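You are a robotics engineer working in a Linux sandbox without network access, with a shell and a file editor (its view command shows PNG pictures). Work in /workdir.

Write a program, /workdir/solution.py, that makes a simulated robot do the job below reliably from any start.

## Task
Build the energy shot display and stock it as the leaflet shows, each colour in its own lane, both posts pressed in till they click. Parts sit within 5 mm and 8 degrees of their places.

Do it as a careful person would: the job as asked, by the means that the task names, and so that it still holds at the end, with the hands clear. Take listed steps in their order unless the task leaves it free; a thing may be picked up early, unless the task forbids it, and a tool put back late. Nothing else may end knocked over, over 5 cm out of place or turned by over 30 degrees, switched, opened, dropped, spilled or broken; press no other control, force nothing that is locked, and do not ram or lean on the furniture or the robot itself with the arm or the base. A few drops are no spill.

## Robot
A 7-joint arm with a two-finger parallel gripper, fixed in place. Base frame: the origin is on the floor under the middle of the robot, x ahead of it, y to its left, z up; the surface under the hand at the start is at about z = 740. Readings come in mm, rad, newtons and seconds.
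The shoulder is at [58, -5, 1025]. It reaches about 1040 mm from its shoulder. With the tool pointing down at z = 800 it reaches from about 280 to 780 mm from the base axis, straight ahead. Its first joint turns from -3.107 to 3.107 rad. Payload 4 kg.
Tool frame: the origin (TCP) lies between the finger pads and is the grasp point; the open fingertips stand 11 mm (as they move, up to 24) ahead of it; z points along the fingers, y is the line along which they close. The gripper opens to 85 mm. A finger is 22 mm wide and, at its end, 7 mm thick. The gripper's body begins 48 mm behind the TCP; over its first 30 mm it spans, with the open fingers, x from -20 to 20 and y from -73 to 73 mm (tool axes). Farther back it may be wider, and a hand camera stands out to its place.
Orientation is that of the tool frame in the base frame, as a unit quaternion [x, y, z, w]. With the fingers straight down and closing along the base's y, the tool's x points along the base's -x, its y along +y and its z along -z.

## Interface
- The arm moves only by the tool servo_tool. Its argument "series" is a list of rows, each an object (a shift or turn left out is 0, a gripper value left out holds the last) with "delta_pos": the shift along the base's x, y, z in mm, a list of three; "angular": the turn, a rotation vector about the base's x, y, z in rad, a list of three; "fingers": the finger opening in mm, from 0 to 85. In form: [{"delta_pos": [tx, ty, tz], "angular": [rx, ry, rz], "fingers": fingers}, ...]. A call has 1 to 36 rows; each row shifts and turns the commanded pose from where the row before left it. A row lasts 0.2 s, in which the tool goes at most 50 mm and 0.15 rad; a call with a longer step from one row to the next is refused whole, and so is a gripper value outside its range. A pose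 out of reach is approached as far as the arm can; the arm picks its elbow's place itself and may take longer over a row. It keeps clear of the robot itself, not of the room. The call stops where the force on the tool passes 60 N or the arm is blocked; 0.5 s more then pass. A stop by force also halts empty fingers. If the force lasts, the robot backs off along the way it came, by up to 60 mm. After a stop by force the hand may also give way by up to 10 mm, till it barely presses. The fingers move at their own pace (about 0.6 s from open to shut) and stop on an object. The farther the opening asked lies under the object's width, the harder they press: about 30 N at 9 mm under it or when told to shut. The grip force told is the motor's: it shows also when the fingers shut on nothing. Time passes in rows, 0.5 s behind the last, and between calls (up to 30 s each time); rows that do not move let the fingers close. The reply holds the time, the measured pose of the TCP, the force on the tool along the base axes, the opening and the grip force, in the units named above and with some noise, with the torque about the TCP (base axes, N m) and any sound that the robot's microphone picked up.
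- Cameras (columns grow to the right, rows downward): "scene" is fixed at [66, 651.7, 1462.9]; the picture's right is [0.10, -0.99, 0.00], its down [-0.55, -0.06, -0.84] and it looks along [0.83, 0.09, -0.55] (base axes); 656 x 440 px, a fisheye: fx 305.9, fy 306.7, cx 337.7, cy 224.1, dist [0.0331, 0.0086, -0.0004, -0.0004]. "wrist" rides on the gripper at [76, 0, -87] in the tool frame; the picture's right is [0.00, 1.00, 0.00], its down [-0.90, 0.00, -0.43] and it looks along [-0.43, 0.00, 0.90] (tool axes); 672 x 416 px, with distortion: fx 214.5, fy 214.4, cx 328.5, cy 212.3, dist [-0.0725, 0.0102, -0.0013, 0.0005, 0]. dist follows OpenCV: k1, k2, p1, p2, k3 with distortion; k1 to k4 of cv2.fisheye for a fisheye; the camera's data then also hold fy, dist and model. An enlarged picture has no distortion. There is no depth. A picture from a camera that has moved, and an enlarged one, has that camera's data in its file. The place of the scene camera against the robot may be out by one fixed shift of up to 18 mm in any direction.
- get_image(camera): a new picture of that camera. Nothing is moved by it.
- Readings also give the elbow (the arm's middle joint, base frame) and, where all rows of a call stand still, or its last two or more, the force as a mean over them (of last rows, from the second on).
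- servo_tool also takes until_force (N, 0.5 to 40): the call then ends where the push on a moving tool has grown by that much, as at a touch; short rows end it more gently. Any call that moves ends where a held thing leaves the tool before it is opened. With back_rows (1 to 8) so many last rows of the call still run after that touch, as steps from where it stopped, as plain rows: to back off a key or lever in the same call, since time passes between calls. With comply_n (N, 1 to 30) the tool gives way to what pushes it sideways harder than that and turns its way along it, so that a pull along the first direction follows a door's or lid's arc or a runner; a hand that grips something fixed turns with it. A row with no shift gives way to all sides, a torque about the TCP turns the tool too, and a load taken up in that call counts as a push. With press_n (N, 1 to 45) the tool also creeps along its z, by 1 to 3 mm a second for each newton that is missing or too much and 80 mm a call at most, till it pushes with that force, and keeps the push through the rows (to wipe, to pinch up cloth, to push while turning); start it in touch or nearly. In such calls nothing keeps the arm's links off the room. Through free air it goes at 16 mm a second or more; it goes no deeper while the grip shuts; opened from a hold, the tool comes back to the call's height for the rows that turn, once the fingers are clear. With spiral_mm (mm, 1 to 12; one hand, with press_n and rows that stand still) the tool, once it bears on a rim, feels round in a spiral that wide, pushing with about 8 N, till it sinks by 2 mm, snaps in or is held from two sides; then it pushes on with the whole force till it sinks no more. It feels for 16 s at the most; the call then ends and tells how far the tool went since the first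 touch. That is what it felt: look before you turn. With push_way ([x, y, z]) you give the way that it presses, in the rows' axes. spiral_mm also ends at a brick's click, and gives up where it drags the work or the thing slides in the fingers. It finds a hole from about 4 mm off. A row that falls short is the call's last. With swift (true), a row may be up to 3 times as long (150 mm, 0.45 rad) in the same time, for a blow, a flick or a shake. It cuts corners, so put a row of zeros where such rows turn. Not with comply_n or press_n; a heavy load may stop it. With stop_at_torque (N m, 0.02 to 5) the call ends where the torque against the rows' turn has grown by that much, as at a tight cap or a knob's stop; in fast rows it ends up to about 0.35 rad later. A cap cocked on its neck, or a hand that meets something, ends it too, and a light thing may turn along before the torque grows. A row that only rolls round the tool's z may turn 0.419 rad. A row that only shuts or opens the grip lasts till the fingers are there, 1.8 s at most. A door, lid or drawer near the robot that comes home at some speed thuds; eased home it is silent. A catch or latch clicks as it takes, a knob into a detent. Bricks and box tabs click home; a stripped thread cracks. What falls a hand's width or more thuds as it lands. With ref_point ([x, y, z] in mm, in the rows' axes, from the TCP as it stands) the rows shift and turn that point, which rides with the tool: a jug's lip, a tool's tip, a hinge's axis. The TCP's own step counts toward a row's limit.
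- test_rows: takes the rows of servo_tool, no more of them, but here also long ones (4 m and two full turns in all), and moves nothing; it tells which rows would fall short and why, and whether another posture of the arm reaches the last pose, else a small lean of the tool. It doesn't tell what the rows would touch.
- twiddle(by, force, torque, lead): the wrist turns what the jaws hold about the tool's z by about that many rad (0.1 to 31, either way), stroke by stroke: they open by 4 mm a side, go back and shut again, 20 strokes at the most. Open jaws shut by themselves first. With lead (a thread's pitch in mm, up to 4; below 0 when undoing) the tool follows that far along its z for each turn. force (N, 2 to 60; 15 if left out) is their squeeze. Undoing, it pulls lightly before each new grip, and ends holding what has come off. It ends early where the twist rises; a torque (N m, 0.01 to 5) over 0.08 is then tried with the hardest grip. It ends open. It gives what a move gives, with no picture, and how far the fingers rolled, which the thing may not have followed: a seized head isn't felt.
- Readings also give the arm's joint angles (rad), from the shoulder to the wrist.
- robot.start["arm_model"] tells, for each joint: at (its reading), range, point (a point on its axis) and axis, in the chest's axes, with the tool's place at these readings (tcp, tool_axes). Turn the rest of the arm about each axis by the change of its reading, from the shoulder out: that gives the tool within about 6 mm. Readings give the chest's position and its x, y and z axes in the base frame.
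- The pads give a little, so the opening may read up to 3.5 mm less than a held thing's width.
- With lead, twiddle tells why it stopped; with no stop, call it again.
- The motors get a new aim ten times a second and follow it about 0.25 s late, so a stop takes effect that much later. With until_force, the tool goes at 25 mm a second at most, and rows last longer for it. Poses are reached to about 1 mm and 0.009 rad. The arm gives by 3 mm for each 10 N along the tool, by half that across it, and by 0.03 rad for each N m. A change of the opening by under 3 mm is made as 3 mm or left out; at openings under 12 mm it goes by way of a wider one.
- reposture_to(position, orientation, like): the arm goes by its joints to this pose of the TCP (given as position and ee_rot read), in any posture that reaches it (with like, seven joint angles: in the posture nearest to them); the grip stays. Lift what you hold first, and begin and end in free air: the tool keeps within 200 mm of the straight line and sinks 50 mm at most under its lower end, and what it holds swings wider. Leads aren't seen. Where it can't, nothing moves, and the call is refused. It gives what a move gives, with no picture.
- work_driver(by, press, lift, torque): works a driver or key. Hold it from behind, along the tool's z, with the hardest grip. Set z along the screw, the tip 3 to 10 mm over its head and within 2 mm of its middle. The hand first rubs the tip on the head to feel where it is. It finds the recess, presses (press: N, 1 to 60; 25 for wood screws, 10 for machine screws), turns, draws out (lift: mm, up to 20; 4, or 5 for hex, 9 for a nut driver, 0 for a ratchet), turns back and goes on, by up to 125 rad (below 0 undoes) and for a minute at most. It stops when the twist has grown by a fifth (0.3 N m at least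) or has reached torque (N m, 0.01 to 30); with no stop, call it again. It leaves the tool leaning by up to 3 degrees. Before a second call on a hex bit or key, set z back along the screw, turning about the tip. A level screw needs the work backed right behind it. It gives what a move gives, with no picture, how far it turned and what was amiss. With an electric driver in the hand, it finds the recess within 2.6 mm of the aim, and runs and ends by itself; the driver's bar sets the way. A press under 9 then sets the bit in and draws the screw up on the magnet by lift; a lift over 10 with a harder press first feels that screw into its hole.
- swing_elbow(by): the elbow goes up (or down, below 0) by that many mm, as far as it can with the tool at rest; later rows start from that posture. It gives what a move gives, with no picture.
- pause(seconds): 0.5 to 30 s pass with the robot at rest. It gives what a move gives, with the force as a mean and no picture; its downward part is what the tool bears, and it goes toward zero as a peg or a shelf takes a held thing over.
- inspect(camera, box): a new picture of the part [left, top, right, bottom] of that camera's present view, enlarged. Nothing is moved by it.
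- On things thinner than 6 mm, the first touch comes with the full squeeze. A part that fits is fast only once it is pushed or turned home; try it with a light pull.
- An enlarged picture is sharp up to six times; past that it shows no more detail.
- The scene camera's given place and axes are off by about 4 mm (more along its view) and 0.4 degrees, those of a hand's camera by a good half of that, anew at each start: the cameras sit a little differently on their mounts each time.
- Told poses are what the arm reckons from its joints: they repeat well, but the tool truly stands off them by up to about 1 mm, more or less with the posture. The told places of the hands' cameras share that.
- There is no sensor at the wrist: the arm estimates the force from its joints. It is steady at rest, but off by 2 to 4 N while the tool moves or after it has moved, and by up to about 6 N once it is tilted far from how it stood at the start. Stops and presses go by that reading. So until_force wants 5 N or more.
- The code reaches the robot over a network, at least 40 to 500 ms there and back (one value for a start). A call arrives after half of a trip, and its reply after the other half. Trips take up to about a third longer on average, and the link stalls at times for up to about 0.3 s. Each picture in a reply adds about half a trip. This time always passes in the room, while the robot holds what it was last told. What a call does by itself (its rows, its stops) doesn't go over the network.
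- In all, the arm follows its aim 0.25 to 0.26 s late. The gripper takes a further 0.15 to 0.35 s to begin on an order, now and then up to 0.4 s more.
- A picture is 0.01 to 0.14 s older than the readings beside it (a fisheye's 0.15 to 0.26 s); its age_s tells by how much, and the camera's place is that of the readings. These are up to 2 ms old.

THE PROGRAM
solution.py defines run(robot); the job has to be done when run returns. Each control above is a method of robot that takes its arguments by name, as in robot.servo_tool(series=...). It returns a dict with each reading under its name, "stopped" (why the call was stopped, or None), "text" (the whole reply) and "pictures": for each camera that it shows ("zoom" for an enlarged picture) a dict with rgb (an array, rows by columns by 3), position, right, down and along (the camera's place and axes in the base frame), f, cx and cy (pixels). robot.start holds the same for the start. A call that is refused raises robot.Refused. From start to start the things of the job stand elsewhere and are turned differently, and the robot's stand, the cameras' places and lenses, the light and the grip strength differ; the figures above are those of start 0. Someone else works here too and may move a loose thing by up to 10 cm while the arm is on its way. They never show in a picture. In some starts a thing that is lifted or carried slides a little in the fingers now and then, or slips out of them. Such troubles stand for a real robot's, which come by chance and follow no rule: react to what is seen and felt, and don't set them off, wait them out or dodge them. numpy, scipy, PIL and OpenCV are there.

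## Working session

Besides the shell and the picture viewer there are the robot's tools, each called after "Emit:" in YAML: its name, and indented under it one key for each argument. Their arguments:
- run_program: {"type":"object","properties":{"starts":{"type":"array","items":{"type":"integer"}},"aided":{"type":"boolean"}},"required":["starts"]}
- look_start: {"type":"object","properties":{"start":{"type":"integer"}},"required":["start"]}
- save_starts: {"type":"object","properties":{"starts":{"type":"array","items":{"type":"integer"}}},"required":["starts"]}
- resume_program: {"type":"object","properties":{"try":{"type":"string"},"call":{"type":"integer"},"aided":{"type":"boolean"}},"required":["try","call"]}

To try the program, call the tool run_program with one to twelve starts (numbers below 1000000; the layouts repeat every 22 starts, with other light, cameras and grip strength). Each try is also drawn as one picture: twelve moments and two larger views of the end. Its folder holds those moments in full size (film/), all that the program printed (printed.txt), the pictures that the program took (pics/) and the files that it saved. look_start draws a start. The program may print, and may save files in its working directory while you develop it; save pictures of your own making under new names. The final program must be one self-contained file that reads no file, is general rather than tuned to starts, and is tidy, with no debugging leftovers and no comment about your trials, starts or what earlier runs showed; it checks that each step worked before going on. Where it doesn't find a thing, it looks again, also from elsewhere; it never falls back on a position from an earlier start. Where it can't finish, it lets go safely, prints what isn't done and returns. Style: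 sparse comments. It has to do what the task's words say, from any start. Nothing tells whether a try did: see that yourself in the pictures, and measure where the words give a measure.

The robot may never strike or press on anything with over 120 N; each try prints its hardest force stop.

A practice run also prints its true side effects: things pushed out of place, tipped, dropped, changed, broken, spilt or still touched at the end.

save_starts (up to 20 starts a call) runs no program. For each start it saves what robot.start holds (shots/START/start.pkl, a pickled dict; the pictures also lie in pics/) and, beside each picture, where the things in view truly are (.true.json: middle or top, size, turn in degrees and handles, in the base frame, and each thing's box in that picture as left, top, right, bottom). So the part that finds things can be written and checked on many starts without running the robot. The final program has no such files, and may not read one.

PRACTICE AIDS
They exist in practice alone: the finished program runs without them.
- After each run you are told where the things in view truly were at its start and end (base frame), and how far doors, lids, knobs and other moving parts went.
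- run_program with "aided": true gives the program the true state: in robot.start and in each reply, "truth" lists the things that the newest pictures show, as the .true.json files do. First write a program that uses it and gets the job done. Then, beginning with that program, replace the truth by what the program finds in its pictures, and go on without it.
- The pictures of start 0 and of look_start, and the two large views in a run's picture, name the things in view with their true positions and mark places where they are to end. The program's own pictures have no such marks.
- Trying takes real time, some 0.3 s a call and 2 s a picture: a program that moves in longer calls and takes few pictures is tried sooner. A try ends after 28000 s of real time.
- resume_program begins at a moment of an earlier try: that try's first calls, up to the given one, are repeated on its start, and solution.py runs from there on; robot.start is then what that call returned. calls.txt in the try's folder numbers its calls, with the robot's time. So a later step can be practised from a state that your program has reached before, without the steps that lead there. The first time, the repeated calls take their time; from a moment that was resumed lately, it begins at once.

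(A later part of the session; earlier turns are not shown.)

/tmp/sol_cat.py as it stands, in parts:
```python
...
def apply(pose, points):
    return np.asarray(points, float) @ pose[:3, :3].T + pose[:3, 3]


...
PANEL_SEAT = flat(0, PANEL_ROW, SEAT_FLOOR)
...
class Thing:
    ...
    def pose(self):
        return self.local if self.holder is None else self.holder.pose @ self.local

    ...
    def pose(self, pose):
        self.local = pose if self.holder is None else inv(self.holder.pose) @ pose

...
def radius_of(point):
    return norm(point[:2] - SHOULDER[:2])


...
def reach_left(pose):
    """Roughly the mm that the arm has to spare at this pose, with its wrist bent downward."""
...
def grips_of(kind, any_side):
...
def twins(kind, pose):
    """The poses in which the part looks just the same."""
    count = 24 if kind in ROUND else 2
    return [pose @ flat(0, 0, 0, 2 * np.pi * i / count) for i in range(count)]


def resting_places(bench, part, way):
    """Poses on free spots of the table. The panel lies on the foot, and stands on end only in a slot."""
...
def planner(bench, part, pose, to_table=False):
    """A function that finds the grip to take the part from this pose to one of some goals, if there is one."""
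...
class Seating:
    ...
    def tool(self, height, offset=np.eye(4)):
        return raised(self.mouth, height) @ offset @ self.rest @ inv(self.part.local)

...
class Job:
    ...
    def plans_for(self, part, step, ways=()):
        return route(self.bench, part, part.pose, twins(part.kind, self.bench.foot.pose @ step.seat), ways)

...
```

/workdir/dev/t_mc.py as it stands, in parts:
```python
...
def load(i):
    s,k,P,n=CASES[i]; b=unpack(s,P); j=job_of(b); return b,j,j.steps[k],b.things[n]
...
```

```bash
cd /workdir/dev; cat src/c_arm.py src/bb_fallen.py
```

```text
# ---------------------------------------------------------------- the arm

SHOULDER = np.array([60.0, 0.0, 1025.0])
UPPER_ARM, FOREARM, HAND = 421.0, 314.0, 310.0
REACH = 722.0
DOWN = np.diag([1.0, -1.0, -1.0, 1.0])


class Trouble(Exception):
    """Something didn't work, but may when it is tried afresh."""


class Impasse(Exception):
    """There is no way to go on."""


def upright_tool(point, yaw, lean=0.0):
    """Fingers down, the camera towards yaw; a lean above 0 points them that way too."""
    return flat(*point, yaw) @ DOWN @ frame(turn=(0, lean, 0))


def bearing(point):
    return heading(point[:2] - SHOULDER[:2])


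def radius_of(point):
    return norm(point[:2] - SHOULDER[:2])


def around_base(radius, angle, z):
    return np.array([SHOULDER[0] + radius * np.cos(angle), SHOULDER[1] + radius * np.sin(angle), z])


def to_polar(pose):
    """Radius, bearing, height, roll and lean (two values) of the tool, seen from the first joint."""
    point = pose[:3, 3]
    local = flat(0, 0, 0, -bearing(point)) @ pose
    lean = unit(np.cross(-UP, local[:3, 2])) * np.arccos(np.clip(-local[2, 2], -1, 1))
    roll = heading((frame(turn=-lean) @ local)[:, 0])
    return np.array([radius_of(point), bearing(point), point[2], roll, lean[0], lean[1]])


def from_polar(polar):
    radius, angle, z, roll, lean_x, lean_y = polar
    return (flat(*around_base(radius, angle, z), angle) @ frame(turn=(lean_x, lean_y, 0))
            @ flat(0, 0, 0, roll) @ DOWN)


def reach_left(pose):
    """Roughly the mm that the arm has to spare at this pose, with its wrist bent downward."""
    wrist = pose[:3, 3] - HAND * pose[:3, 2] - SHOULDER
    span = norm(wrist)
    bend = np.arccos(np.clip((span ** 2 + FOREARM ** 2 - UPPER_ARM ** 2) / (2 * span * FOREARM), -1, 1))
    pitch = np.arcsin(wrist[2] / span) - bend
    hand = complex(unit(wrist[:2]) @ pose[:2, 2], pose[2, 2]) * np.exp(-1j * pitch)
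    return min(REACH - span, norm(wrist[:2]) - 185, span - 265, 300 * (hand.real + 0.37), -300 * (hand.imag + 0.1))


def leaned_into_reach(pose, spare=-3.0):
    point = pose[:3, 3]
    side = np.array([np.sin(bearing(point)), -np.cos(bearing(point)), 0])
    for lean in sorted(range(-100, 101), key=abs):
        leaned = turned_about(pose, point, side * lean / 100)
        if reach_left(leaned) >= spare:
            return leaned
    return pose


def between(a, b, share):
    return frame((b[:3, 3] - a[:3, 3]) * share) @ turned_about(a, a[:3, 3], turn_between(a, b) * share)


def straight(a, b):
    count = int(max(norm(b[:3, 3] - a[:3, 3]) / 10, norm(turn_between(a, b)) / 0.05)) + 1
    return [between(a, b, share) for share in np.arange(1, count + 1) / count]


def paced(path, speed, spin):
    """One pose for each row along a dense path, easing in and out."""
    costs = [max(norm(b[:3, 3] - a[:3, 3]) / speed, norm(turn_between(a, b)) / spin, 1e-6)
             for a, b in zip(path, path[1:])]
    marks = np.append(0, np.cumsum(costs))
    easing = 3 if speed > 10 and marks[-1] > 0.3 else 1
    count = int(np.ceil(marks[-1])) + easing - 1
    pace = np.minimum(np.minimum(np.arange(count) + 1, count - np.arange(count)), easing)
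    poses = []
    for mark in np.cumsum(pace) / pace.sum() * marks[-1]:
        i = min(np.searchsorted(marks, mark), len(path) - 1)
        poses.append(between(path[i - 1], path[i], (mark - marks[i - 1]) / costs[i - 1]))
    return poses


class Arm:
    def __init__(self, robot):
        self.robot, self.load, self.sounds = robot, None, ""
        self.read(robot.start)
        self.aim = self.pose
        picture = robot.start["pictures"].get("wrist") or robot.get_image(camera="wrist")["pictures"]["wrist"]
        self.lens = Lens(picture)
        self.mount = Mount(inv(self.pose) @ told_pose(picture))

    def read(self, reply):
        self.pose = frame(reply["position"], Rotation.from_quat(reply["ee_rot"]).as_rotvec())
        self.gap, self.squeeze = reply["finger_gap"], reply["finger_force"]
        self.joints, self.elbow = reply["joint angles"], np.array(reply["elbow"])
        self.sounds += reply.get("heard") or ""

    @property
    def wrist(self):
        return apply(self.pose, -HAND * UP)

    @property
    def gripping(self):
        return self.gap > 2 and self.squeeze > 5

    def servo(self, rows, **options):
        reply = self.robot.servo_tool(series=rows, **options)
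        self.read(reply)
        if reply["stopped"] or "press_n" in options:
            self.aim = self.pose
        elif not rows[-1] and norm(reply["force"]) < 4:
            self.aim = between(self.aim, self.pose, 0.4)
        if self.load and (not self.gripping or "left the tool" in (reply["stopped"] or "")):
            self.aim = self.pose
            self.unload(None)
            raise Trouble("it slipped out of the fingers")
        return reply["stopped"]

    def follow(self, path, speed=42.0, spin=0.125, gap=None, rest=2, **options):
        """Runs along the path; gives the reason if it was stopped."""
        poses = [self.aim] + paced([self.aim] + path, speed, spin)
        rows = [{"delta_pos": (b[:3, 3] - a[:3, 3]).tolist(), "angular": turn_between(a, b).tolist()}
                for a, b in zip(poses, poses[1:])] + [{}] * rest
        if gap is not None:
            rows[0]["fingers"] = float(gap)
        self.aim = poses[-1]
        for first in range(0, len(rows), 36):
            stopped = self.servo(rows[first:first + 36], **options)
            if stopped:
                return stopped
        return None

    def arrive(self, path, **options):
        stopped = self.follow(path, **options)
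        for _ in range(2):
            if norm(self.pose[:3, 3] - path[-1][:3, 3]) < 4 and norm(turn_between(self.pose, path[-1])) < 0.04:
                return
            if stopped:
                break
            self.aim = self.pose
            stopped = self.follow(straight(self.pose, path[-1]), speed=10, until_force=15)
        self.aim = self.pose
        raise Trouble("the hand met something" if stopped else "the arm doesn't get there")

    def way_to(self, goal):
        return [leaned_into_reach(pose) for pose in straight(self.aim, goal)]

    def move(self, goal, **options):
        self.arrive(self.way_to(goal), **options)

    def arc(self, goal, height):
        """Poses at that height that lead round the base from above the tool to above the goal."""
        a, b = to_polar(self.aim), to_polar(goal)
        a[2], b[2], a[3] = height, height, self.joints[6] + wrap(a[3] - self.joints[6])
        if abs(a[3] + wrap(b[3] - a[3])) < 3.3:
            b[3] = a[3] + wrap(b[3] - a[3])
        poses = []
        for share in np.linspace(0, 1, 41):
            polar = a + share * (b - a)
            way = abs(b[1] - a[1]) * polar[0]
            polar[0] = min(polar[0], max(540, a[0] - share * way, b[0] - (1 - share) * way))
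            poses.append(from_polar(polar))
        return poses

    def keep_elbow_up(self):
        if abs(np.sin(bearing(self.elbow) - bearing(self.wrist))) * radius_of(self.elbow) > 100:
            self.read(self.robot.swing_elbow(by=300))

    def mend_posture(self):
        """Undoes twists in which the arm would run out of turn."""
        self.keep_elbow_up()
        angle = bearing(self.wrist)
        if abs(self.joints[0] - angle) > 1.3 or np.abs(self.joints[2:5:2]).max() > 1.7:
            goal = upright_tool(around_base(400, angle, 1130), angle)
            self.follow([leaned_into_reach(pose) for pose in self.arc(goal, goal[2, 3])], speed=25)
            self.read(self.robot.reposture_to(position=goal[:3, 3].tolist(), like=[angle, 0.3, 0, 1.4, 0, 1.4, 0],
                                              orientation=Rotation.from_matrix(goal[:3, :3]).as_quat().tolist()))
            self.aim = self.pose

    def grip(self, gap):
        self.servo([{"fingers": float(gap)}, {}, {}])

    def unload(self, holder):
        self.load.hand_to(holder)
        self.load = None

    def look(self, points=None, zoom=6.0):
        """A wrist picture; with points, enlarged as far as they stay in it."""
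        reply = None
        if points is not None:
            camera = self.pose @ self.mount.told @ self.mount.error
            pixels = np.clip(self.lens.project(apply(inv(camera), points)), 0, self.lens.size)
            half = self.lens.size / 2 * max(1 / zoom, *((np.ptp(pixels, axis=0) + 12) / self.lens.size))
            if half[0] < 0.4 * self.lens.size[0]:
                middle = np.clip((pixels.min(axis=0) + pixels.max(axis=0)) / 2, half, self.lens.size - half)
                box = [int(round(v)) for v in (*(middle - half), *(middle + half))]
                reply = self.robot.inspect(camera="wrist", box=box)["pictures"]["zoom"]
        picture = reply or self.robot.get_image(camera="wrist")["pictures"]["wrist"]
        view = View(picture, self.mount, self.gap)
        self.pose, self.aim = view.tool, between(self.aim, view.tool, 0.4)
        return view


# ---------------------------------------------------------------- searching for fallen parts

# The ways in which a part may come to rest, and how loosely each fixes its pose.
FALLS = {"upright": (5, 5, 1, 0.02, 0.02, 0.1), "flat": on_table(5, 0.1), "aslant": (5, 5, 5, 0.1, 0.1, 0.1)}
# Spots on a part's +y face that are printed white.
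WHITE_PRINT = {"tag": list(product(range(-20, 21, 5), [2.5], (29, 43))),
               "header": list(product(range(38, 86, 2), [11], (18, 32)))}


def unexplained(view, colour, others):
    """The edges and the colour in a view that the known things don't account for."""
    valid = view.free.copy()
    for other in others:
        points = apply(other.pose, other.shape.edges(apply(inv(other.pose), view.eye))[0])
        pixels = view.project(points)[view.unhidden(points, [t for t in others if t is not other], 0)]
        valid[tuple(np.int32(np.round(pixels[:, ::-1])).T)] = 0
        if other.colour == colour or other.kind == "leaflet":
            view.paint(valid, other.corners, 0)
    like = cv2.morphologyEx(view.likeness(colour), cv2.MORPH_TOPHAT, np.ones((21 if colour == "grey" else 101,) * 2))
    return np.float32(np.dstack([edge_field(view.rgb, valid), like * cv2.erode(valid, np.ones((3, 3)))]))


def card_scores(view, image, thing, middles, turns):
    """How well the part's outline, taken as a flat card, lies on the image in each of many poses."""
    rim, ways, _ = thing.shape.edges(thing.shape.middle - (0, 2000, 0))
    chosen = np.linspace(0, len(rim), 28, endpoint=False).astype(int)
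    rim, ways = (rim[chosen] - thing.shape.middle)[:, ::2], ways[chosen][:, ::2]
    middles = apply(inv(view.pose), middles)
    axes = turns.transpose(0, 2, 1)[:, ::2] @ view.pose[:3, :3]
    if thing.kind in ROUND:
        axes[:, 0] = unit(np.cross(axes[:, 1], middles))
    pixels, onward = (view.lens.project(np.float32(middles[:, None] + points @ axes)) for points in (rim, rim + ways))
    along = (onward - pixels) @ (1, 1j) * middles[:, 2:] / view.lens.focal[0]
    edges = sample(image, pixels)[..., :2] @ (1, -1j)
    inside = sample(image, pixels + 0.15 * (pixels.mean(axis=1, keepdims=True) - pixels))[..., 2]
    return (0.5 * inside - (edges * along ** 2).real / np.maximum(np.abs(along) ** 2, 0.3)).mean(axis=1)


def squared(thing, pose):
    """The pose with a round part's x laid level, and an axis that is nearly plumb made quite so."""
    if thing.kind in ROUND:
        pose = pose @ flat(0, 0, 0, np.arctan2(-pose[2, 0], pose[2, 1]))
    axis = pose[:3, np.abs(pose[2, :3]).argmax()]
    turn = np.cross(axis, UP) * np.sign(axis[2])
    return turned_about(pose, apply(pose, thing.shape.middle), turn * (norm(turn) < 0.05))


def misprint(view, thing, pose):
    """What speaks against this way up: colour where the print is white, or holes in the header's top."""
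    if thing.kind not in WHITE_PRINT:
        return 0
    if thing.kind == "header" and abs(pose[2, 2]) > 0.9:
        spots = [[(share * x, 0, thing.shape.size[2]) for x in POST_HOLES] for share in (1, 0.9)]
        holes, beside = sample(view.rgb, view.project(apply(pose, spots))).sum(axis=2) + 1
        return 2 * max(1 - (holes / beside).max(), 0) * (pose[2, 2] > 0)
    face = pose @ flat(0, 0, 0, np.pi * (apply(inv(pose), view.eye)[1] < 0))
    return sample(view.likeness(thing.colour), view.project(apply(face, WHITE_PRINT[thing.kind]))).mean()


def any_way_up(views, thing, others, pose, leeway, spans):
    """The best fit of the part near this pose, whichever of its edges is the top."""
    turns = np.arange(0, 4, 1 if thing.kind == "tag" else 2) * np.pi / 2
    guesses = [pose @ turned_about(np.eye(4), thing.shape.middle, (0, turn, 0)) for turn in turns]
    tops = [apply(guess, thing.shape.corners)[:, 2].max() for guess in guesses]
    fits = [Fit(views, thing, others, leeway, spans, raised(guess, tops[0] - top)) for guess, top in zip(guesses, tops)]
    best = max(fits, key=lambda fit: fit.support + 0.08 * fit.pose[2, 2]
               - 0.5 * np.mean([misprint(view, thing, fit.pose) for view in views]))
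    best.pose, best.leeway = squared(thing, best.pose), leeway
    return best


def random_rests(random, way, thing, middle, half, ground, count=40000):
    """Middles and turns of the part at rest on what lies below, or sunk in a slot."""
    tilts = np.tile((0, 0 if way == "upright" else np.pi / 2), (count, 1))
    if way == "aslant":
        tilts += random.normal(size=(count, 2)) * random.choice((0.03, 0.25, 0.7), (count, 2))
    turns = Rotation.from_euler("ZYX", np.c_[random.uniform(0, 2 * np.pi, count), tilts]).as_matrix()
    middles = (middle + random.uniform(-half, half, (count, 3))) * (1, 1, 0)
    ends = Box(-thing.shape.size / 2, thing.shape.size / 2).corners()
    body = middles[:, None] + np.vstack([ends, 0.4 * ends]) @ turns.transpose(0, 2, 1)
    lifts = np.sort(ground(body) - body[..., 2], axis=1)
    middles[:, 2] = lifts[np.arange(count), random.choice((-1, -1, -2, -4), count)]
    if way == "upright":
        middles[:, 2] = np.maximum(middles[:, 2] - random.choice((0, 0, 15, 22), count), middles[:, 2].min())
    return middles, turns


def fittest(random, score_at, thing, middles, turns, free):
    """Scores and poses, best first, after rounds of trial from coarse to fine."""
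    shift = np.array([1, 1, free])
    swing = np.maximum(np.abs(turns[0, 2]), free) / np.maximum(norm(thing.shape.size * (1 - np.eye(3)), axis=1) / 3, 20)
    for blur in np.geomspace(5, 1, 12):
        scores = score_at(blur, middles, turns)
        # The best pose in each small cell lives on, so that several places stay in the running.
        order = np.argsort(-scores)
        best = order[np.sort(np.unique(middles[order] // (6 + 4 * blur), axis=0, return_index=True)[1])[:60]]
        kept = scores[best], middles[best], turns[best]
        shifts, swings = random.normal(size=(2, 80, len(best), 3)) * blur * np.linspace(0, 1.5, 80)[:, None, None]
        middles = (kept[1] + shift * shifts).reshape(-1, 3)
        turns = np.tile(kept[2], (80, 1, 1)) @ Rotation.from_rotvec((swing * swings).reshape(-1, 3)).as_matrix()
    return [(score, frame(place, Rotation.from_matrix(turn).as_rotvec()) @ frame(-thing.shape.middle))
            for score, place, turn in zip(*kept)]


def find_fallen(views, thing, middle, half, others, ground):
    """Fits for a part that may lie any way; ground gives the height of what lies under points."""
    def score_at(blur, middles, turns):
        weights = np.float32([blur, blur, blur ** 0.5])
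        return np.mean([card_scores(view, cv2.GaussianBlur(image, (0, 0), blur) * weights, thing, middles, turns)
                        for view, image in zip(views, images)], axis=0)

    others = [other for other in others if other is not thing]
    images = [unexplained(view, thing.colour, others) for view in views]
    random, fits = np.random.default_rng(0), []
    for way, leeway in FALLS.items():
        rests, places = random_rests(random, way, thing, middle, half, ground), []
        for score, pose in fittest(random, score_at, thing, *rests, way == "aslant"):
            place = apply(pose, thing.shape.middle)
            fresh = len(places) < 4 and sum(norm(place - other) < 45 for other in places) < 2
            if fresh and all(other.distance(place[None]) > 0 for other in others):
                places.append(place)
                fits.append(any_way_up(views, thing, others, pose, leeway, (8, 5, 3, 2)))
                fits[-1].score = (fits[-1].support + score) / 2 - 0.06 * (way == "aslant")
    return sorted(fits, key=lambda fit: -fit.score)
```

```bash
cd /workdir/dev; cat t_show.py; cat lib.py | head -60; ls; cat src/b_vision.py
```

```text
from t_mc import *
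def planview(b,th,label):
    im=np.full((300,300,3),255,np.uint8); f=lambda p:np.int32((p[:,:2]-th.middle[:2])*(0.5,-0.5)+150)
    cv2.polylines(im,[f(b.outline)],True,(0,200,0))
    for t in b.things: cv2.polylines(im,[cv2.convexHull(f(t.corners))],True,(0,0,255) if t is th else (0,0,0))
    cv2.line(im,(150,150),tuple(f(SHOULDER[None])[0].tolist()),(255,200,0))
    cv2.putText(im,label+' %s z%.0f r%.0f'%(th.pose[2,:3],th.middle[2]-b.table,radius_of(th.middle)),(3,14),0,0.42,(255,0,0),1); return im
ims=[planview(*load(i)[::3],str(i)) for i in eval(sys.argv[1])]
while len(ims)%4: ims.append(0*ims[0])
cv2.imwrite('/workdir/v/m.png',np.vstack([np.hstack(ims[k:k+4]) for k in range(0,len(ims),4)]))
import glob,pickle,json,os,sys,time
_src=''.join(open(f).read() for f in sorted(glob.glob('/workdir/dev/src/*.py')))
open('/tmp/sol_cat.py','w').write(_src)
exec(compile(_src,'/tmp/sol_cat.py','exec'))
np.set_printoptions(precision=2,suppress=True,linewidth=170)
from mont import mont
def truth(s):
    T={}
    for c in ('scene','wrist'):
        for t in json.load(open(f'/workdir/shots/{s}/pics/000_{c}.true.json'))['things']: T[(t['name'],tuple(t['centre']))]=t
    return list(T.values())
def overlay(fit,k=0,im=None,gain=0.7):
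  for e,local in fit.found:
    if e.view is not fit.found[k][0].view: continue
    if im is None: im=np.uint8(255*(e.view.rgb/255)**gain*(0.75+0.25*e.view.free[...,None]))
    px=e.view.project(apply(fit.pose@local,e.points)); m=e.misses(fit.pose@local)
    for p,mi,t,sc in zip(px,m,e.trust,e.scale):
        c=(0,0,255) if t<0.25 else (0,255,0) if abs(mi)<max(0.8,0.3*sc) else (255,0,0)
        u,v=int(round(p[0])),int(round(p[1]))
        if 0<=u<im.shape[1] and 0<=v<im.shape[0]: im[max(v-1,0):v+1,max(u-1,0):u+1]=c
  return im
def survey(s):
    d=pickle.load(open(glob.glob(f'/workdir/runs/0[01][09]_start{s}/survey.pkl')[0],'rb'))
    m=Mount(d['mount'])
    return m,[View(p,m,85) for p in d['wide']],[View(p,m,g) for p,g in d['cal']],d['truth']
def csurvey(s):
    m,W,C,T=survey(s); m.error,P=pickle.load(open('/workdir/dev/cal.pkl','rb'))[s]
    foot=Thing('foot','black',P); m.cast=colour_cast(C[1:],foot)
    return foot,W,C,T
def tpose(t): return flat(*t['centre'][:2],t['foot_top_z'][0],np.radians(t['yaw']))
def tri(views,pix,x0=(500,300,800)):
    from scipy.optimize import least_squares
    r=least_squares(lambda p:np.concatenate([v.project(p)-q for v,q in zip(views,pix)]),x0); return r.x,np.abs(r.fun).max()
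def onplane(view,pix,P):
    from scipy.optimize import least_squares
    r=least_squares(lambda p:view.project(apply(P,(p[0],p[1],0)))-pix,(0,0)); return r.x
def bench_of(s):
    class A: pass
    a=A(); a.mount=Mount(pickle.load(open('/workdir/dev/mount.pkl','rb')))
    b=Bench(a); b.things=[Thing(*x) for x in pickle.load(open('/workdir/dev/things.pkl','rb'))[s]]
    b.foot=b.things[0]; b.table=b.foot.pose[2,3]; b.lanes=dict(zip(FLAVOURS,LANES))
    for t in b.things:
        if t.kind in('panel','divider','tag'): t.hand_to([x for x in b.things if x.kind=='rack'][0])
        if t.kind=='post': t.hand_to([x for x in b.things if x.kind=='stand'][0])
    c=np.vstack([t.corners for t in b.things]); b.outline=c[ConvexHull(c[:,:2]).vertices]; a.load=None
    return b
brief.sh
build.sh
cal.pkl
cam0.py
drops.sh
drops2.sh
ed.py
lib.py
mc.pkl
mcres.pkl
mont.py
mount.pkl
old4
old5
old6
old7
old_b_vision.txt
raw.sh
replay.py
src
t_55.py
t_cal.py
t_cases.py
t_col.py
t_col2.py
t_cost.py
t_dbg.py
t_det.py
t_dims.py
t_elbow.py
t_ends.py
t_events.py
t_fallen.py
t_flip.py
t_foot.py
t_grey.py
t_leaf.py
t_mc.py
t_pad.py
t_pad2.py
t_pad3.py
t_plan.py
t_prep.py
t_prof.py
t_rack.py
t_replan.py
t_servo.py
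t_show.py
t_slide.py
t_stats.py
t_stock.py
t_swing.py
t_truth.py
t_x.py
things.pkl
things_old.pkl
x_drop.py
x_log.py
x_survey.py
xlib.py


# ---------------------------------------------------------------- pictures

# hue and its leeway in degrees, least saturation
COLOURS = {"red": (357, 16, 0.33), "orange": (21, 11, 0.45), "yellow": (44, 11, 0.58),
           "green": (128, 36, 0.24), "purple": (266, 30, 0.22), "wood": (35, 13, 0.26)}
# how likely it is that the background is lighter, and darker
SHADES = {"black": (1.0, 0.1), "white": (0.5, 1.0)}
FOOT_TINT = np.array([0.96, 1.0, 1.04])


def likeness(rgb, colour, valid):
    """For each pixel, 0 to 1: how much it looks like that colour. White is paler than the table, grey bluer."""
    if colour == "white":
        return np.clip(5 * rgb.min(axis=2) / np.percentile(rgb.min(axis=2)[valid], 70) - 5.4, 0, 1)
    if colour == "grey":
        return np.clip((rgb[..., 2] / rgb[..., :2].mean(axis=2) - 0.92) / 0.06, 0, 1)
    hue, saturation, value = cv2.split(cv2.cvtColor(rgb, cv2.COLOR_RGB2HSV))
    middle, leeway, least = COLOURS[colour]
    off = np.abs((hue - middle + 180) % 360 - 180)
    return np.prod(np.clip([2.5 - 2 * off / leeway, 0.5 + (saturation - least) / 0.14, 20 * value - 1], 0, 1), axis=0)


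class Lens:
    def __init__(self, picture):
        self.focal = np.array([picture["f"], picture.get("fy", picture["f"])], float)
        self.centre = np.array([picture["cx"], picture["cy"]], float)
        self.model = picture.get("model")
        self.dist = np.array(picture.get("dist", np.zeros(5)), float)
        self.size = np.array(picture["rgb"].shape[1::-1])

    def project(self, rays):
        plane = rays[..., :2] / np.maximum(rays[..., 2:], 1e-3)
        square = (plane ** 2).sum(axis=-1, keepdims=True)
        if self.model == "fisheye":
            radius = np.sqrt(square) + 1e-9
            angle = np.arctan(radius)
            plane = plane * angle / radius * np.polyval([*self.dist[3::-1], 1], angle ** 2)
        elif self.dist.any():
            k1, k2, p1, p2, k3 = self.dist
            square, skew = np.minimum(square, 9), np.array([p2, p1])
            plane = plane * (np.polyval([k3, k2, k1, 1], square) + 2 * (plane @ skew)[..., None].clip(-0.1, 0.1))
            plane = plane + square * skew
        return np.clip(plane * self.focal + self.centre, -2e4, 2e4)

    def contains(self, pixels, border=2):
        return ((pixels >= border) & (pixels <= self.size - 1 - border)).all(axis=-1)


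def told_pose(picture):
    pose = np.eye(4)
    axes = np.array([picture["right"], picture["down"], picture["along"]], float).T
    pose[:3, :3] = Rotation.from_matrix(axes).as_matrix()
    pose[:3, 3] = picture["position"]
    return pose


def sample(image, pixels):
    spots = np.float32(pixels).reshape(-1, 2)
    padded = np.zeros((-(-len(spots) // 1024) * 1024 or 1024, 2), np.float32)
    padded[:len(spots)] = spots
    values = cv2.remap(image, padded.reshape(-1, 1024, 2), None, cv2.INTER_LINEAR)
    return values.reshape(len(padded), -1)[:len(spots)].reshape(pixels.shape[:-1] + image.shape[2:])


class Mount:
    """Where a camera is said to sit on the tool, by how much that is out, and its colour cast."""

    def __init__(self, told):
        self.told, self.error, self.cast = told, np.eye(4), np.ones(3, np.float32)


class View:
    def __init__(self, picture, mount=None, gap=None):
        self.lens, self.told = Lens(picture), told_pose(picture)
        self.mount, self.gap = mount or Mount(np.eye(4)), gap
        self.rgb = np.float32(picture["rgb"])
        self.tool = self.told @ inv(self.mount.told)
        self.free = np.ones(self.rgb.shape[:2], np.float32)
        self.layers = {}
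        if gap is not None:
            for box in hand_boxes(gap):
                if box.high[2] > -70:
                    self.paint(self.free, apply(self.tool, Box(box.low - 1, box.high + 1).corners()), 0)

    @property
    def pose(self):
        return self.told @ self.mount.error

    @property
    def eye(self):
        return self.pose[:3, 3]

    def project(self, points):
        return self.lens.project(apply(inv(self.pose), points))

    def paint(self, image, corners, value):
        rays = apply(inv(self.pose), corners)
        if rays[:, 2].max() < 5:
            return
        rays /= np.maximum(rays[:, 2:], 1)
        rays[:, 2] = 1
        hull = rays[cv2.convexHull(np.float32(rays[:, :2]), returnPoints=False).ravel()]
        dense = np.linspace(hull, np.roll(hull, -1, axis=0), 12, axis=1).reshape(-1, 3)
        cv2.fillPoly(image, [np.int32(np.round(self.lens.project(dense)))], value)

    def unhidden(self, points, others, grow=2.0):
        clear = sample(self.free, self.project(points)) > 0.99
        for other in others:
            clear &= ~other.hides(self.eye, points, grow)
        return clear

    def likeness(self, colour):
        if colour not in self.layers:
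            smooth = (cv2.GaussianBlur(self.rgb, (0, 0), 0.9) + 0.1) / (255 * self.mount.cast)
            self.layers[colour] = np.float32(likeness(smooth, colour, self.free > 0))
        return self.layers[colour]


# ---------------------------------------------------------------- fitting outlines to edges

class Edges:
    """The picture edges that lie within a range (mm) of a thing's expected edges."""

    def __init__(self, view, thing, others, span):
        self.view, self.thing, pose = view, thing, thing.pose
        points, ways, marked = thing.shape.edges(apply(inv(pose), view.eye))
        world = apply(pose, points)
        pixels = view.project(world)
        scale = view.lens.focal[0] / np.maximum(apply(inv(view.pose), world)[:, 2], 30)
        keep = view.lens.contains(pixels, 5) & view.unhidden(world, others)
        points, ways, marked, pixels, scale = (a[keep] for a in (points, ways, marked, pixels, scale))
        along = unit(view.project(apply(pose, points + 0.2 * ways)) - pixels)
        self.points, self.normals, self.scale = points, along[:, ::-1] * (1, -1), scale
        self.at_end = np.abs(ways[:, 0]) < 0.5
        self.offsets, self.trust = np.zeros(len(points)), np.zeros(len(points))
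        # Points along one straight edge share their errors, so together they count as a few.
        sectors = np.int32(np.round(heading(along.T) * 8 / np.pi)) % 16
        self.shares = 1 / (1 + np.bincount(sectors, minlength=16)[sectors] / 12)
        if len(points):
            shift, self.trust = self.search(thing.colour, pixels, along, marked, np.clip(span * scale, 1.5, 60))
            self.offsets = (pixels * self.normals).sum(axis=1) + shift

    def search(self, colour, pixels, along, marked, spans):
        half = np.ceil(spans.max()) + 4
        steps = np.arange(-half, half + 0.1, 0.5)
        spots = (pixels[:, None, None] + steps[:, None, None] * self.normals[:, None, None]
                 + np.arange(-1.5, 2)[:, None] * along[:, None, None])
        profile = sample(self.view.rgb, spots).mean(axis=2)
        slope = 2 * ndimage.gaussian_filter1d(profile, 1.8, axis=1, order=1, mode="nearest")
        outward = slope.sum(axis=2) / np.sqrt(3)
        strength = np.sqrt(outward ** 2 + 3 * np.maximum((slope ** 2).sum(axis=2) - outward ** 2, 0))
        fitting = self.plausibility(colour, spots, outward, marked)
        fitting *= ndimage.minimum_filter1d(sample(self.view.free, spots).min(axis=2), 7, axis=1) > 0.99
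        peak = (strength >= np.roll(strength, 1, 1)) & (strength > np.roll(strength, -1, 1))
        near = np.abs(steps) / spans[:, None]
        score = np.sqrt(strength) * fitting * peak * (near <= 1) * (1 - 0.5 * near ** 2)
        rows, best = np.arange(len(score)), score.argmax(axis=1).clip(1, len(steps) - 2)
        before, top, after = (strength[rows, best + k] for k in (-1, 0, 1))
        fine = np.clip(0.25 * (after - before) / np.maximum(2 * top - before - after, 1e-6), -0.25, 0.25)
        grain = max(np.percentile(strength, 25), 0.3)
        trust = np.clip((top - 1.5 * min(grain, 1.5)) / 3, 0, 1) * (score[rows, best] > 0)
        return steps[best] + fine, trust * np.minimum(2 * fitting[rows, best], 1)

    def plausibility(self, colour, spots, outward, marked):
        if colour in SHADES:
            outline = np.where(outward > 0, *SHADES[colour])
        else:
            like = sample(self.view.likeness(colour), spots).mean(axis=2)
            outline = np.clip(np.roll(like, 5, 1) - np.roll(like, -5, 1), 0.15, 1)
            if colour == "grey":
                outline[outline.max(axis=1) < 0.4] = 1
        return np.where(marked[:, None], outward > 0, outline)

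    def misses(self, pose):
        return (self.view.project(apply(pose, self.points)) * self.normals).sum(axis=1) - self.offsets


def solve(misses, weights, soft, values, leeway, rounds=4):
    """Robust least squares with a prior about zero; gives the values and their spread."""
    for _ in range(rounds):
        now = misses(values)
        slopes = np.array([(misses(values + 1e-3 * step) - now) / 1e-3 if step.any() else 0 * now
                           for step in np.diag(leeway)])
        weighted = slopes * weights / (1 + (now / soft) ** 2) ** 2
        normal = weighted @ slopes.T + np.eye(len(values))
        values = values - leeway * np.linalg.solve(normal, weighted @ now + values / np.maximum(leeway, 1e-12))
    return values, leeway * np.sqrt(np.diag(inv(normal)))


class Fit:
    """A thing's pose as the views show it; leeway is the doubt beforehand, in the pivot's axes.

    The parts in the rack or the stand count as its own outline. A long part's ends must be in place too.
    """

    def __init__(self, views, thing, others, leeway, spans, guess=None, pivot=None):
        guess = thing.pose if guess is None else guess
        pivot = frame(apply(guess, thing.shape.middle)) if pivot is None else pivot
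        trial = Thing(thing.kind, thing.colour, guess)
        riders = [Thing(t.kind, t.colour, t.local, trial) for t in others if t.holder is thing]
        scene = [trial] + riders + [t for t in others if thing not in (t, t.holder)]
        members = [(trial, np.eye(4))] + [(rider, rider.local) for rider in riders if thing.kind != "foot"]
        values = np.zeros(7)

        def posed(v):
            return pivot @ frame(v[:3], v[3:6]) @ inv(pivot) @ guess

        def misses(v):
            pose = posed(v)
            return np.concatenate([edges.misses(pose @ local) for edges, local in found]) + v[6]

        for span in spans:
            trial.pose = posed(values)
            found = [(Edges(view, member, [t for t in scene if t is not member], span), local)
                     for view in views for member, local in members]
            trust, shares, scale, at_end = np.hstack([(e.trust, e.shares, e.scale, e.at_end) for e, _ in found])
            # The seventh value lets blur widen or narrow the outline as a whole.
            values, self.spread = solve(misses, trust * shares, np.maximum(0.6 * span * scale, 1), values,
                                        np.array([*leeway, 0.4]))
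        self.pose, self.change, self.found = posed(values), values[:6], found
        close = (np.abs(misses(values)) < np.maximum(0.8, 0.2 * (1 + span) * scale)) * np.minimum(2 * trust, 1)
        self.count = len(trust)
        self.support = float(close @ shares / max(shares.sum(), 1))
        if thing.kind in LONG:
            self.support = min(self.support, 2 * (close @ at_end + 1) / (at_end.sum() + 1))


def calibrate(mount, foot, foot_views, pad_views):
    """Sets the camera's mount and the foot so that all views agree and the pads are in their place."""
    guess, values = foot.pose, np.zeros(13)
    leeway = np.array([*on_table(8, 0.05, 10), 2.5, 2.5, 3.5, 0.005, 0.005, 0.005, 0.4])

    def misses(v):
        mount.error, foot.pose = frame(v[6:9], v[9:12]), guess @ frame(v[:3], v[3:6])
        return np.concatenate([edges.misses(edges.thing.pose) for edges in found]) + v[12]

    for span in (7, 5, 3.5, 3, 2, 1.2, 0.8):
        seen = [(view, foot) for view in foot_views]
        seen += [(view, Thing("pads", "black", view.tool)) for view in pad_views if span <= 3]
        found = [Edges(view, thing, [], span) for view, thing in seen]
        trust = np.concatenate([edges.trust * (0.03 if edges.thing is foot else 0.1) for edges in found])
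        scale = np.concatenate([edges.scale for edges in found])
        values, _ = solve(misses, trust, np.maximum(0.6 * span * scale, 1), values, leeway)
        close = np.abs(misses(values)) < 1
    return np.average(close, weights=trust + 0.01)


def colour_cast(views, foot):
    spots = apply(foot.pose, list(product(range(-100, 101, 5), (-100, -77, 67, 95), [FOOT_TOP])))
    colours = np.vstack([sample(view.rgb, view.project(spots))[view.unhidden(spots, [])] for view in views]) + 1
    return np.float32(np.median(colours / colours.mean(axis=1, keepdims=True), axis=0) / FOOT_TINT)


def on_table(shift, yaw, height=0.0):
    return shift, shift, height, 0, 0, yaw


# ---------------------------------------------------------------- searching

def edge_field(image, valid):
    """At each cell, the doubled angle of the edge there as a vector of length 0 to 1."""
    shade = np.log(cv2.GaussianBlur(image, (0, 0), 0.6) + 12)
    shade += 2 * (shade - shade.mean(axis=2, keepdims=True))
    slope = cv2.Sobel(shade, -1, 1, 0) + 1j * cv2.Sobel(shade, -1, 0, 1)
    field = (slope ** 2).sum(axis=2) * cv2.erode(valid, np.ones((5, 5)))
    field /= cv2.dilate(np.abs(field), np.ones((3, 3))) + 0.15
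    return np.dstack([field.real, field.imag])


def plan_view(views, colour, rim_level, body_level):
    """The edges at one level and the colour at another, averaged over the views."""
    total, seen = 0, 0
    for view in views:
        pixels = view.project(rim_level)
        valid = np.float32(sample(view.free, pixels) > 0.99)
        like = sample(view.likeness(colour), view.project(body_level)) if colour in COLOURS else 0
        total, seen = total + np.dstack([edge_field(sample(view.rgb, pixels), valid), like * valid]), seen + valid
    total /= np.maximum(seen, min(len(views), 1.5))[..., None]
    total[..., 2] **= 2
    return np.float32(total)


def matches(views, thing, level, middle, half, others, room=2.0, step=3.0):
    """Scores and poses, best first, for a thing that stands on that level somewhere about the middle."""
    rim, ways, _ = thing.shape.edges(2000 * UP)
    cells = int(norm(rim[:, :2], axis=1).max() / step) + 7
    ground, body = (lattice(middle, half + cells * step, step, level + z)
                    for z in (np.median(rim[:, 2]), 0.7 * thing.shape.size[2]))
    image = plan_view(views, thing.colour, ground, body)
    places = body[cells:-cells, cells:-cells].reshape(-1, 3)
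    best, turns = np.zeros(len(places)), np.zeros(len(places))
    for yaw in [0] if thing.kind in ROUND else np.arange(0, np.pi * (2 if thing.shape.marks else 1), 2 / cells):
        spots = np.int32(np.round(apply(flat(0, 0, 0, yaw), rim)[:, :2] / step)) + cells
        normals = -(np.exp(1j * yaw) * (ways[:, 0] + 1j * ways[:, 1])) ** 2 / len(rim)
        pattern, inside = np.zeros((2 * cells + 1,) * 2, complex), np.zeros((2 * cells + 1,) * 2)
        np.add.at(pattern, (spots[:, 1], spots[:, 0]), normals)
        cv2.fillConvexPoly(inside, cv2.convexHull(spots), 1)
        around = cv2.dilate(inside, np.ones((11, 11))) - inside
        layers = [pattern.real, pattern.imag, 0.6 * inside / inside.sum() - 0.4 * around / around.sum()]
        score = cv2.matchTemplate(image, np.float32(np.dstack(layers)), cv2.TM_CCORR).ravel()
        turns[score > best], best = yaw, np.maximum(score, best)
    if thing.colour in COLOURS and thing.colour != "wood":
        best *= cv2.dilate(image[cells:-cells, cells:-cells, 2], np.ones((9, 9))).ravel() > 0.1
    for other in others:
        best[other.distance(places) < room] = 0
    while best.max() > 0.1:
        i = best.argmax()
        yield best[i], flat(*places[i, :2], level, turns[i])
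        best[norm(places - places[i], axis=1) < 28] = 0


def either_way(thing, pose):
    """The pose and, for a holder, its half turns about its outline and about its openings."""
    return [pose] + [pose @ flat(0, y, 0, np.pi) for y in (0, 2 * DIVIDER_ROW) if thing.shape.marks]


def find(views, thing, level, middle, half, others, count=1, least=0.38):
    """Fits for up to so many such things that stand on that level, none of them inside another thing."""
    fits, found = [], []
    taken = [other for other in others if thing not in (other, other.holder)]
    for score, match in islice(matches(views, thing, level, middle, half, taken), count + 3):
        for guess in either_way(thing, match):
            fits.append(Fit(views, thing, others, on_table(6, 0.06), (6, 4, 2.5, 2), guess))
            fits[-1].score = (fits[-1].support + score) / 2
    for fit in sorted(fits, key=lambda fit: -fit.score):
        twin = Thing(thing.kind, thing.colour, fit.pose)
        if len(found) < count and fit.score > least and all(t.distance(twin.middle[None]) > 2 for t in taken):
            found.append(fit)
            taken.append(twin)
    return found
```

```bash
cd /workdir/dev; timeout 200 python3 t_show.py 160,240,6,162,30,70,190,272
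```

```text
(no output)
```

View /workdir/v/m.png

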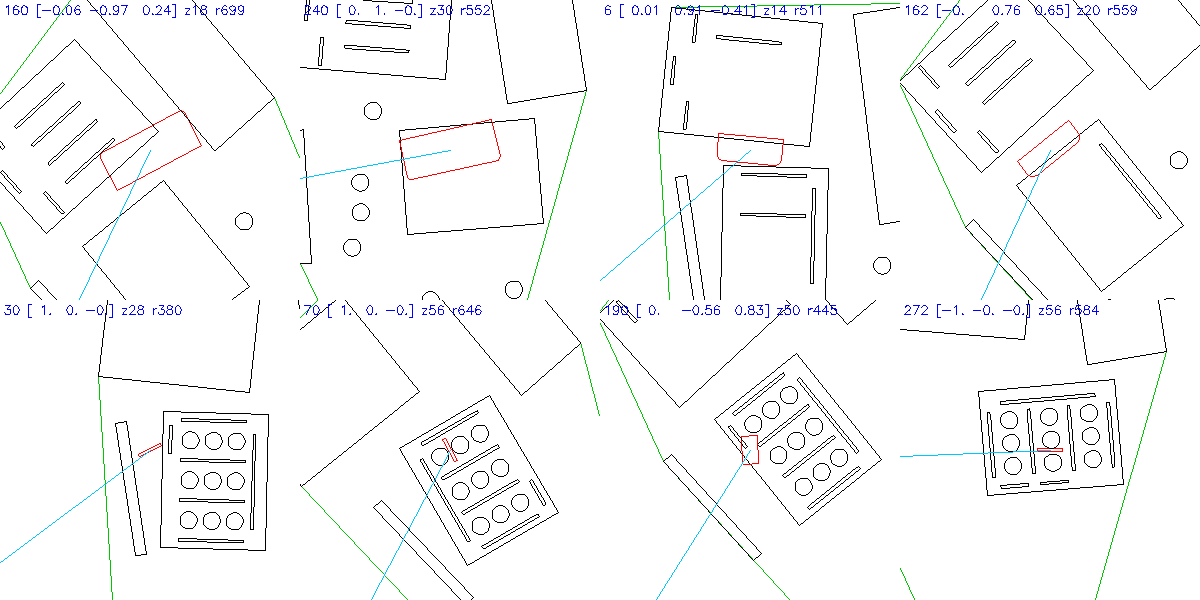

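```bash
cd /workdir/dev; cat > t_x.py <<'E'
from t_mc import *
import cProfile,pstats
b,j,step,th=load(240)
pr=cProfile.Profile(); pr.enable()
for ways in [(),('upright',),('on end',),('on end','upright'),('on end','on end'),('lying','on end')]:
    t=time.time(); p=j.plans_for(th,step,ways); print(ways,[round(x.cost,1) for x in p],'%.1f'%(time.time()-t))
pr.disable(); pstats.Stats(pr).sort_stats('cumtime').print_stats(14)
bp=planner(b,th,th.pose,True)
for pl in resting_places(b,th,'on end'):
    p=bp([pl])
    if p.grip: print(np.round(apply(inv(b.foot.pose),apply(pl,th.shape.middle))),round(p.cost,1))
print(radius_of(apply(b.foot.pose,PANEL_SEAT[:3,3])))
for g in grips_of('panel',False):
    if abs(g.tool[0,2])>0.6: print(g.tool[:3,3],g.tool[0,2].round(2),[round(reach_left(s@g.tool)) for s in twins('panel',b.foot.pose@PANEL_SEAT)])
E
timeout 500 python3 t_x.py 2>&1 | cut -c1-150 | grep -v '^$'
```

```text
() [] 0.1
('upright',) [] 0.5
('on end',) [] 0.2
('on end', 'upright') [] 0.5
('on end', 'on end') [] 0.8
('lying', 'on end') [] 4.6
         3722230 function calls (3617465 primitive calls) in 6.723 seconds
   Ordered by: cumulative time
   List reduced from 197 to 14 due to restriction <14>
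   ncalls  tottime  percall  cumtime  percall filename:lineno(function)
        6    0.000    0.000    6.723    1.120 /tmp/sol_cat.py:1591(plans_for)
     76/6    0.000    0.000    6.723    1.120 /tmp/sol_cat.py:1398(route)
      587    0.084    0.000    6.088    0.010 /tmp/sol_cat.py:1371(best_plan)
64807/4478    0.035    0.000    5.977    0.001 {built-in method builtins.sorted}
    41277    0.101    0.000    5.780    0.000 /tmp/sol_cat.py:1354(cheapest)
      553    0.001    0.000    5.642    0.010 /tmp/sol_cat.py:1403(<genexpr>)
31219/5945    0.011    0.000    5.049    0.001 {built-in method builtins.min}
     21/5    0.000    0.000    4.650    0.930 /tmp/sol_cat.py:1405(<genexpr>)
    91/23    0.001    0.000    4.650    0.202 /tmp/sol_cat.py:1404(<genexpr>)
     9936    0.011    0.000    4.155    0.000 /tmp/sol_cat.py:1365(taking)
     1745    0.013    0.000    3.910    0.002 /tmp/sol_cat.py:1326(room_cost)
     2092    0.696    0.000    3.470    0.002 /tmp/sol_cat.py:1023(clearance)
     1398    0.001    0.000    3.129    0.002 /tmp/sol_cat.py:1369(<lambda>)
[  0.  78. 101.] 9.0
[  0.  78. 101.] 9.0
592.0513147079554
[28.  0. 72.] -0.64 [-97, -133]
[28.  0. 72.] 0.64 [-98, -91]
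[28.  0. 72.] -0.72 [-119, -190]
[28.  0. 72.] 0.72 [-155, -106]
[ 0.  0. 72.] -0.64 [-90, -115]
[ 0.  0. 72.] 0.64 [-115, -90]
[-28.   0.  72.] 0.64 [-133, -97]
[ 0.  0. 72.] -0.72 [-106, -172]
[ 0.  0. 72.] 0.72 [-172, -106]
[-28.   0.  72.] 0.72 [-190, -119]
[55.  0. 72.] -0.64 [-124, -149]
[55.  0. 72.] 0.64 [-80, -91]
[-55.   0.  72.] 0.64 [-149, -124]
[55.  0. 72.] -0.72 [-146, -206]
[55.  0. 72.] 0.72 [-138, -106]
[-55.   0.  72.] 0.72 [-206, -146]
```

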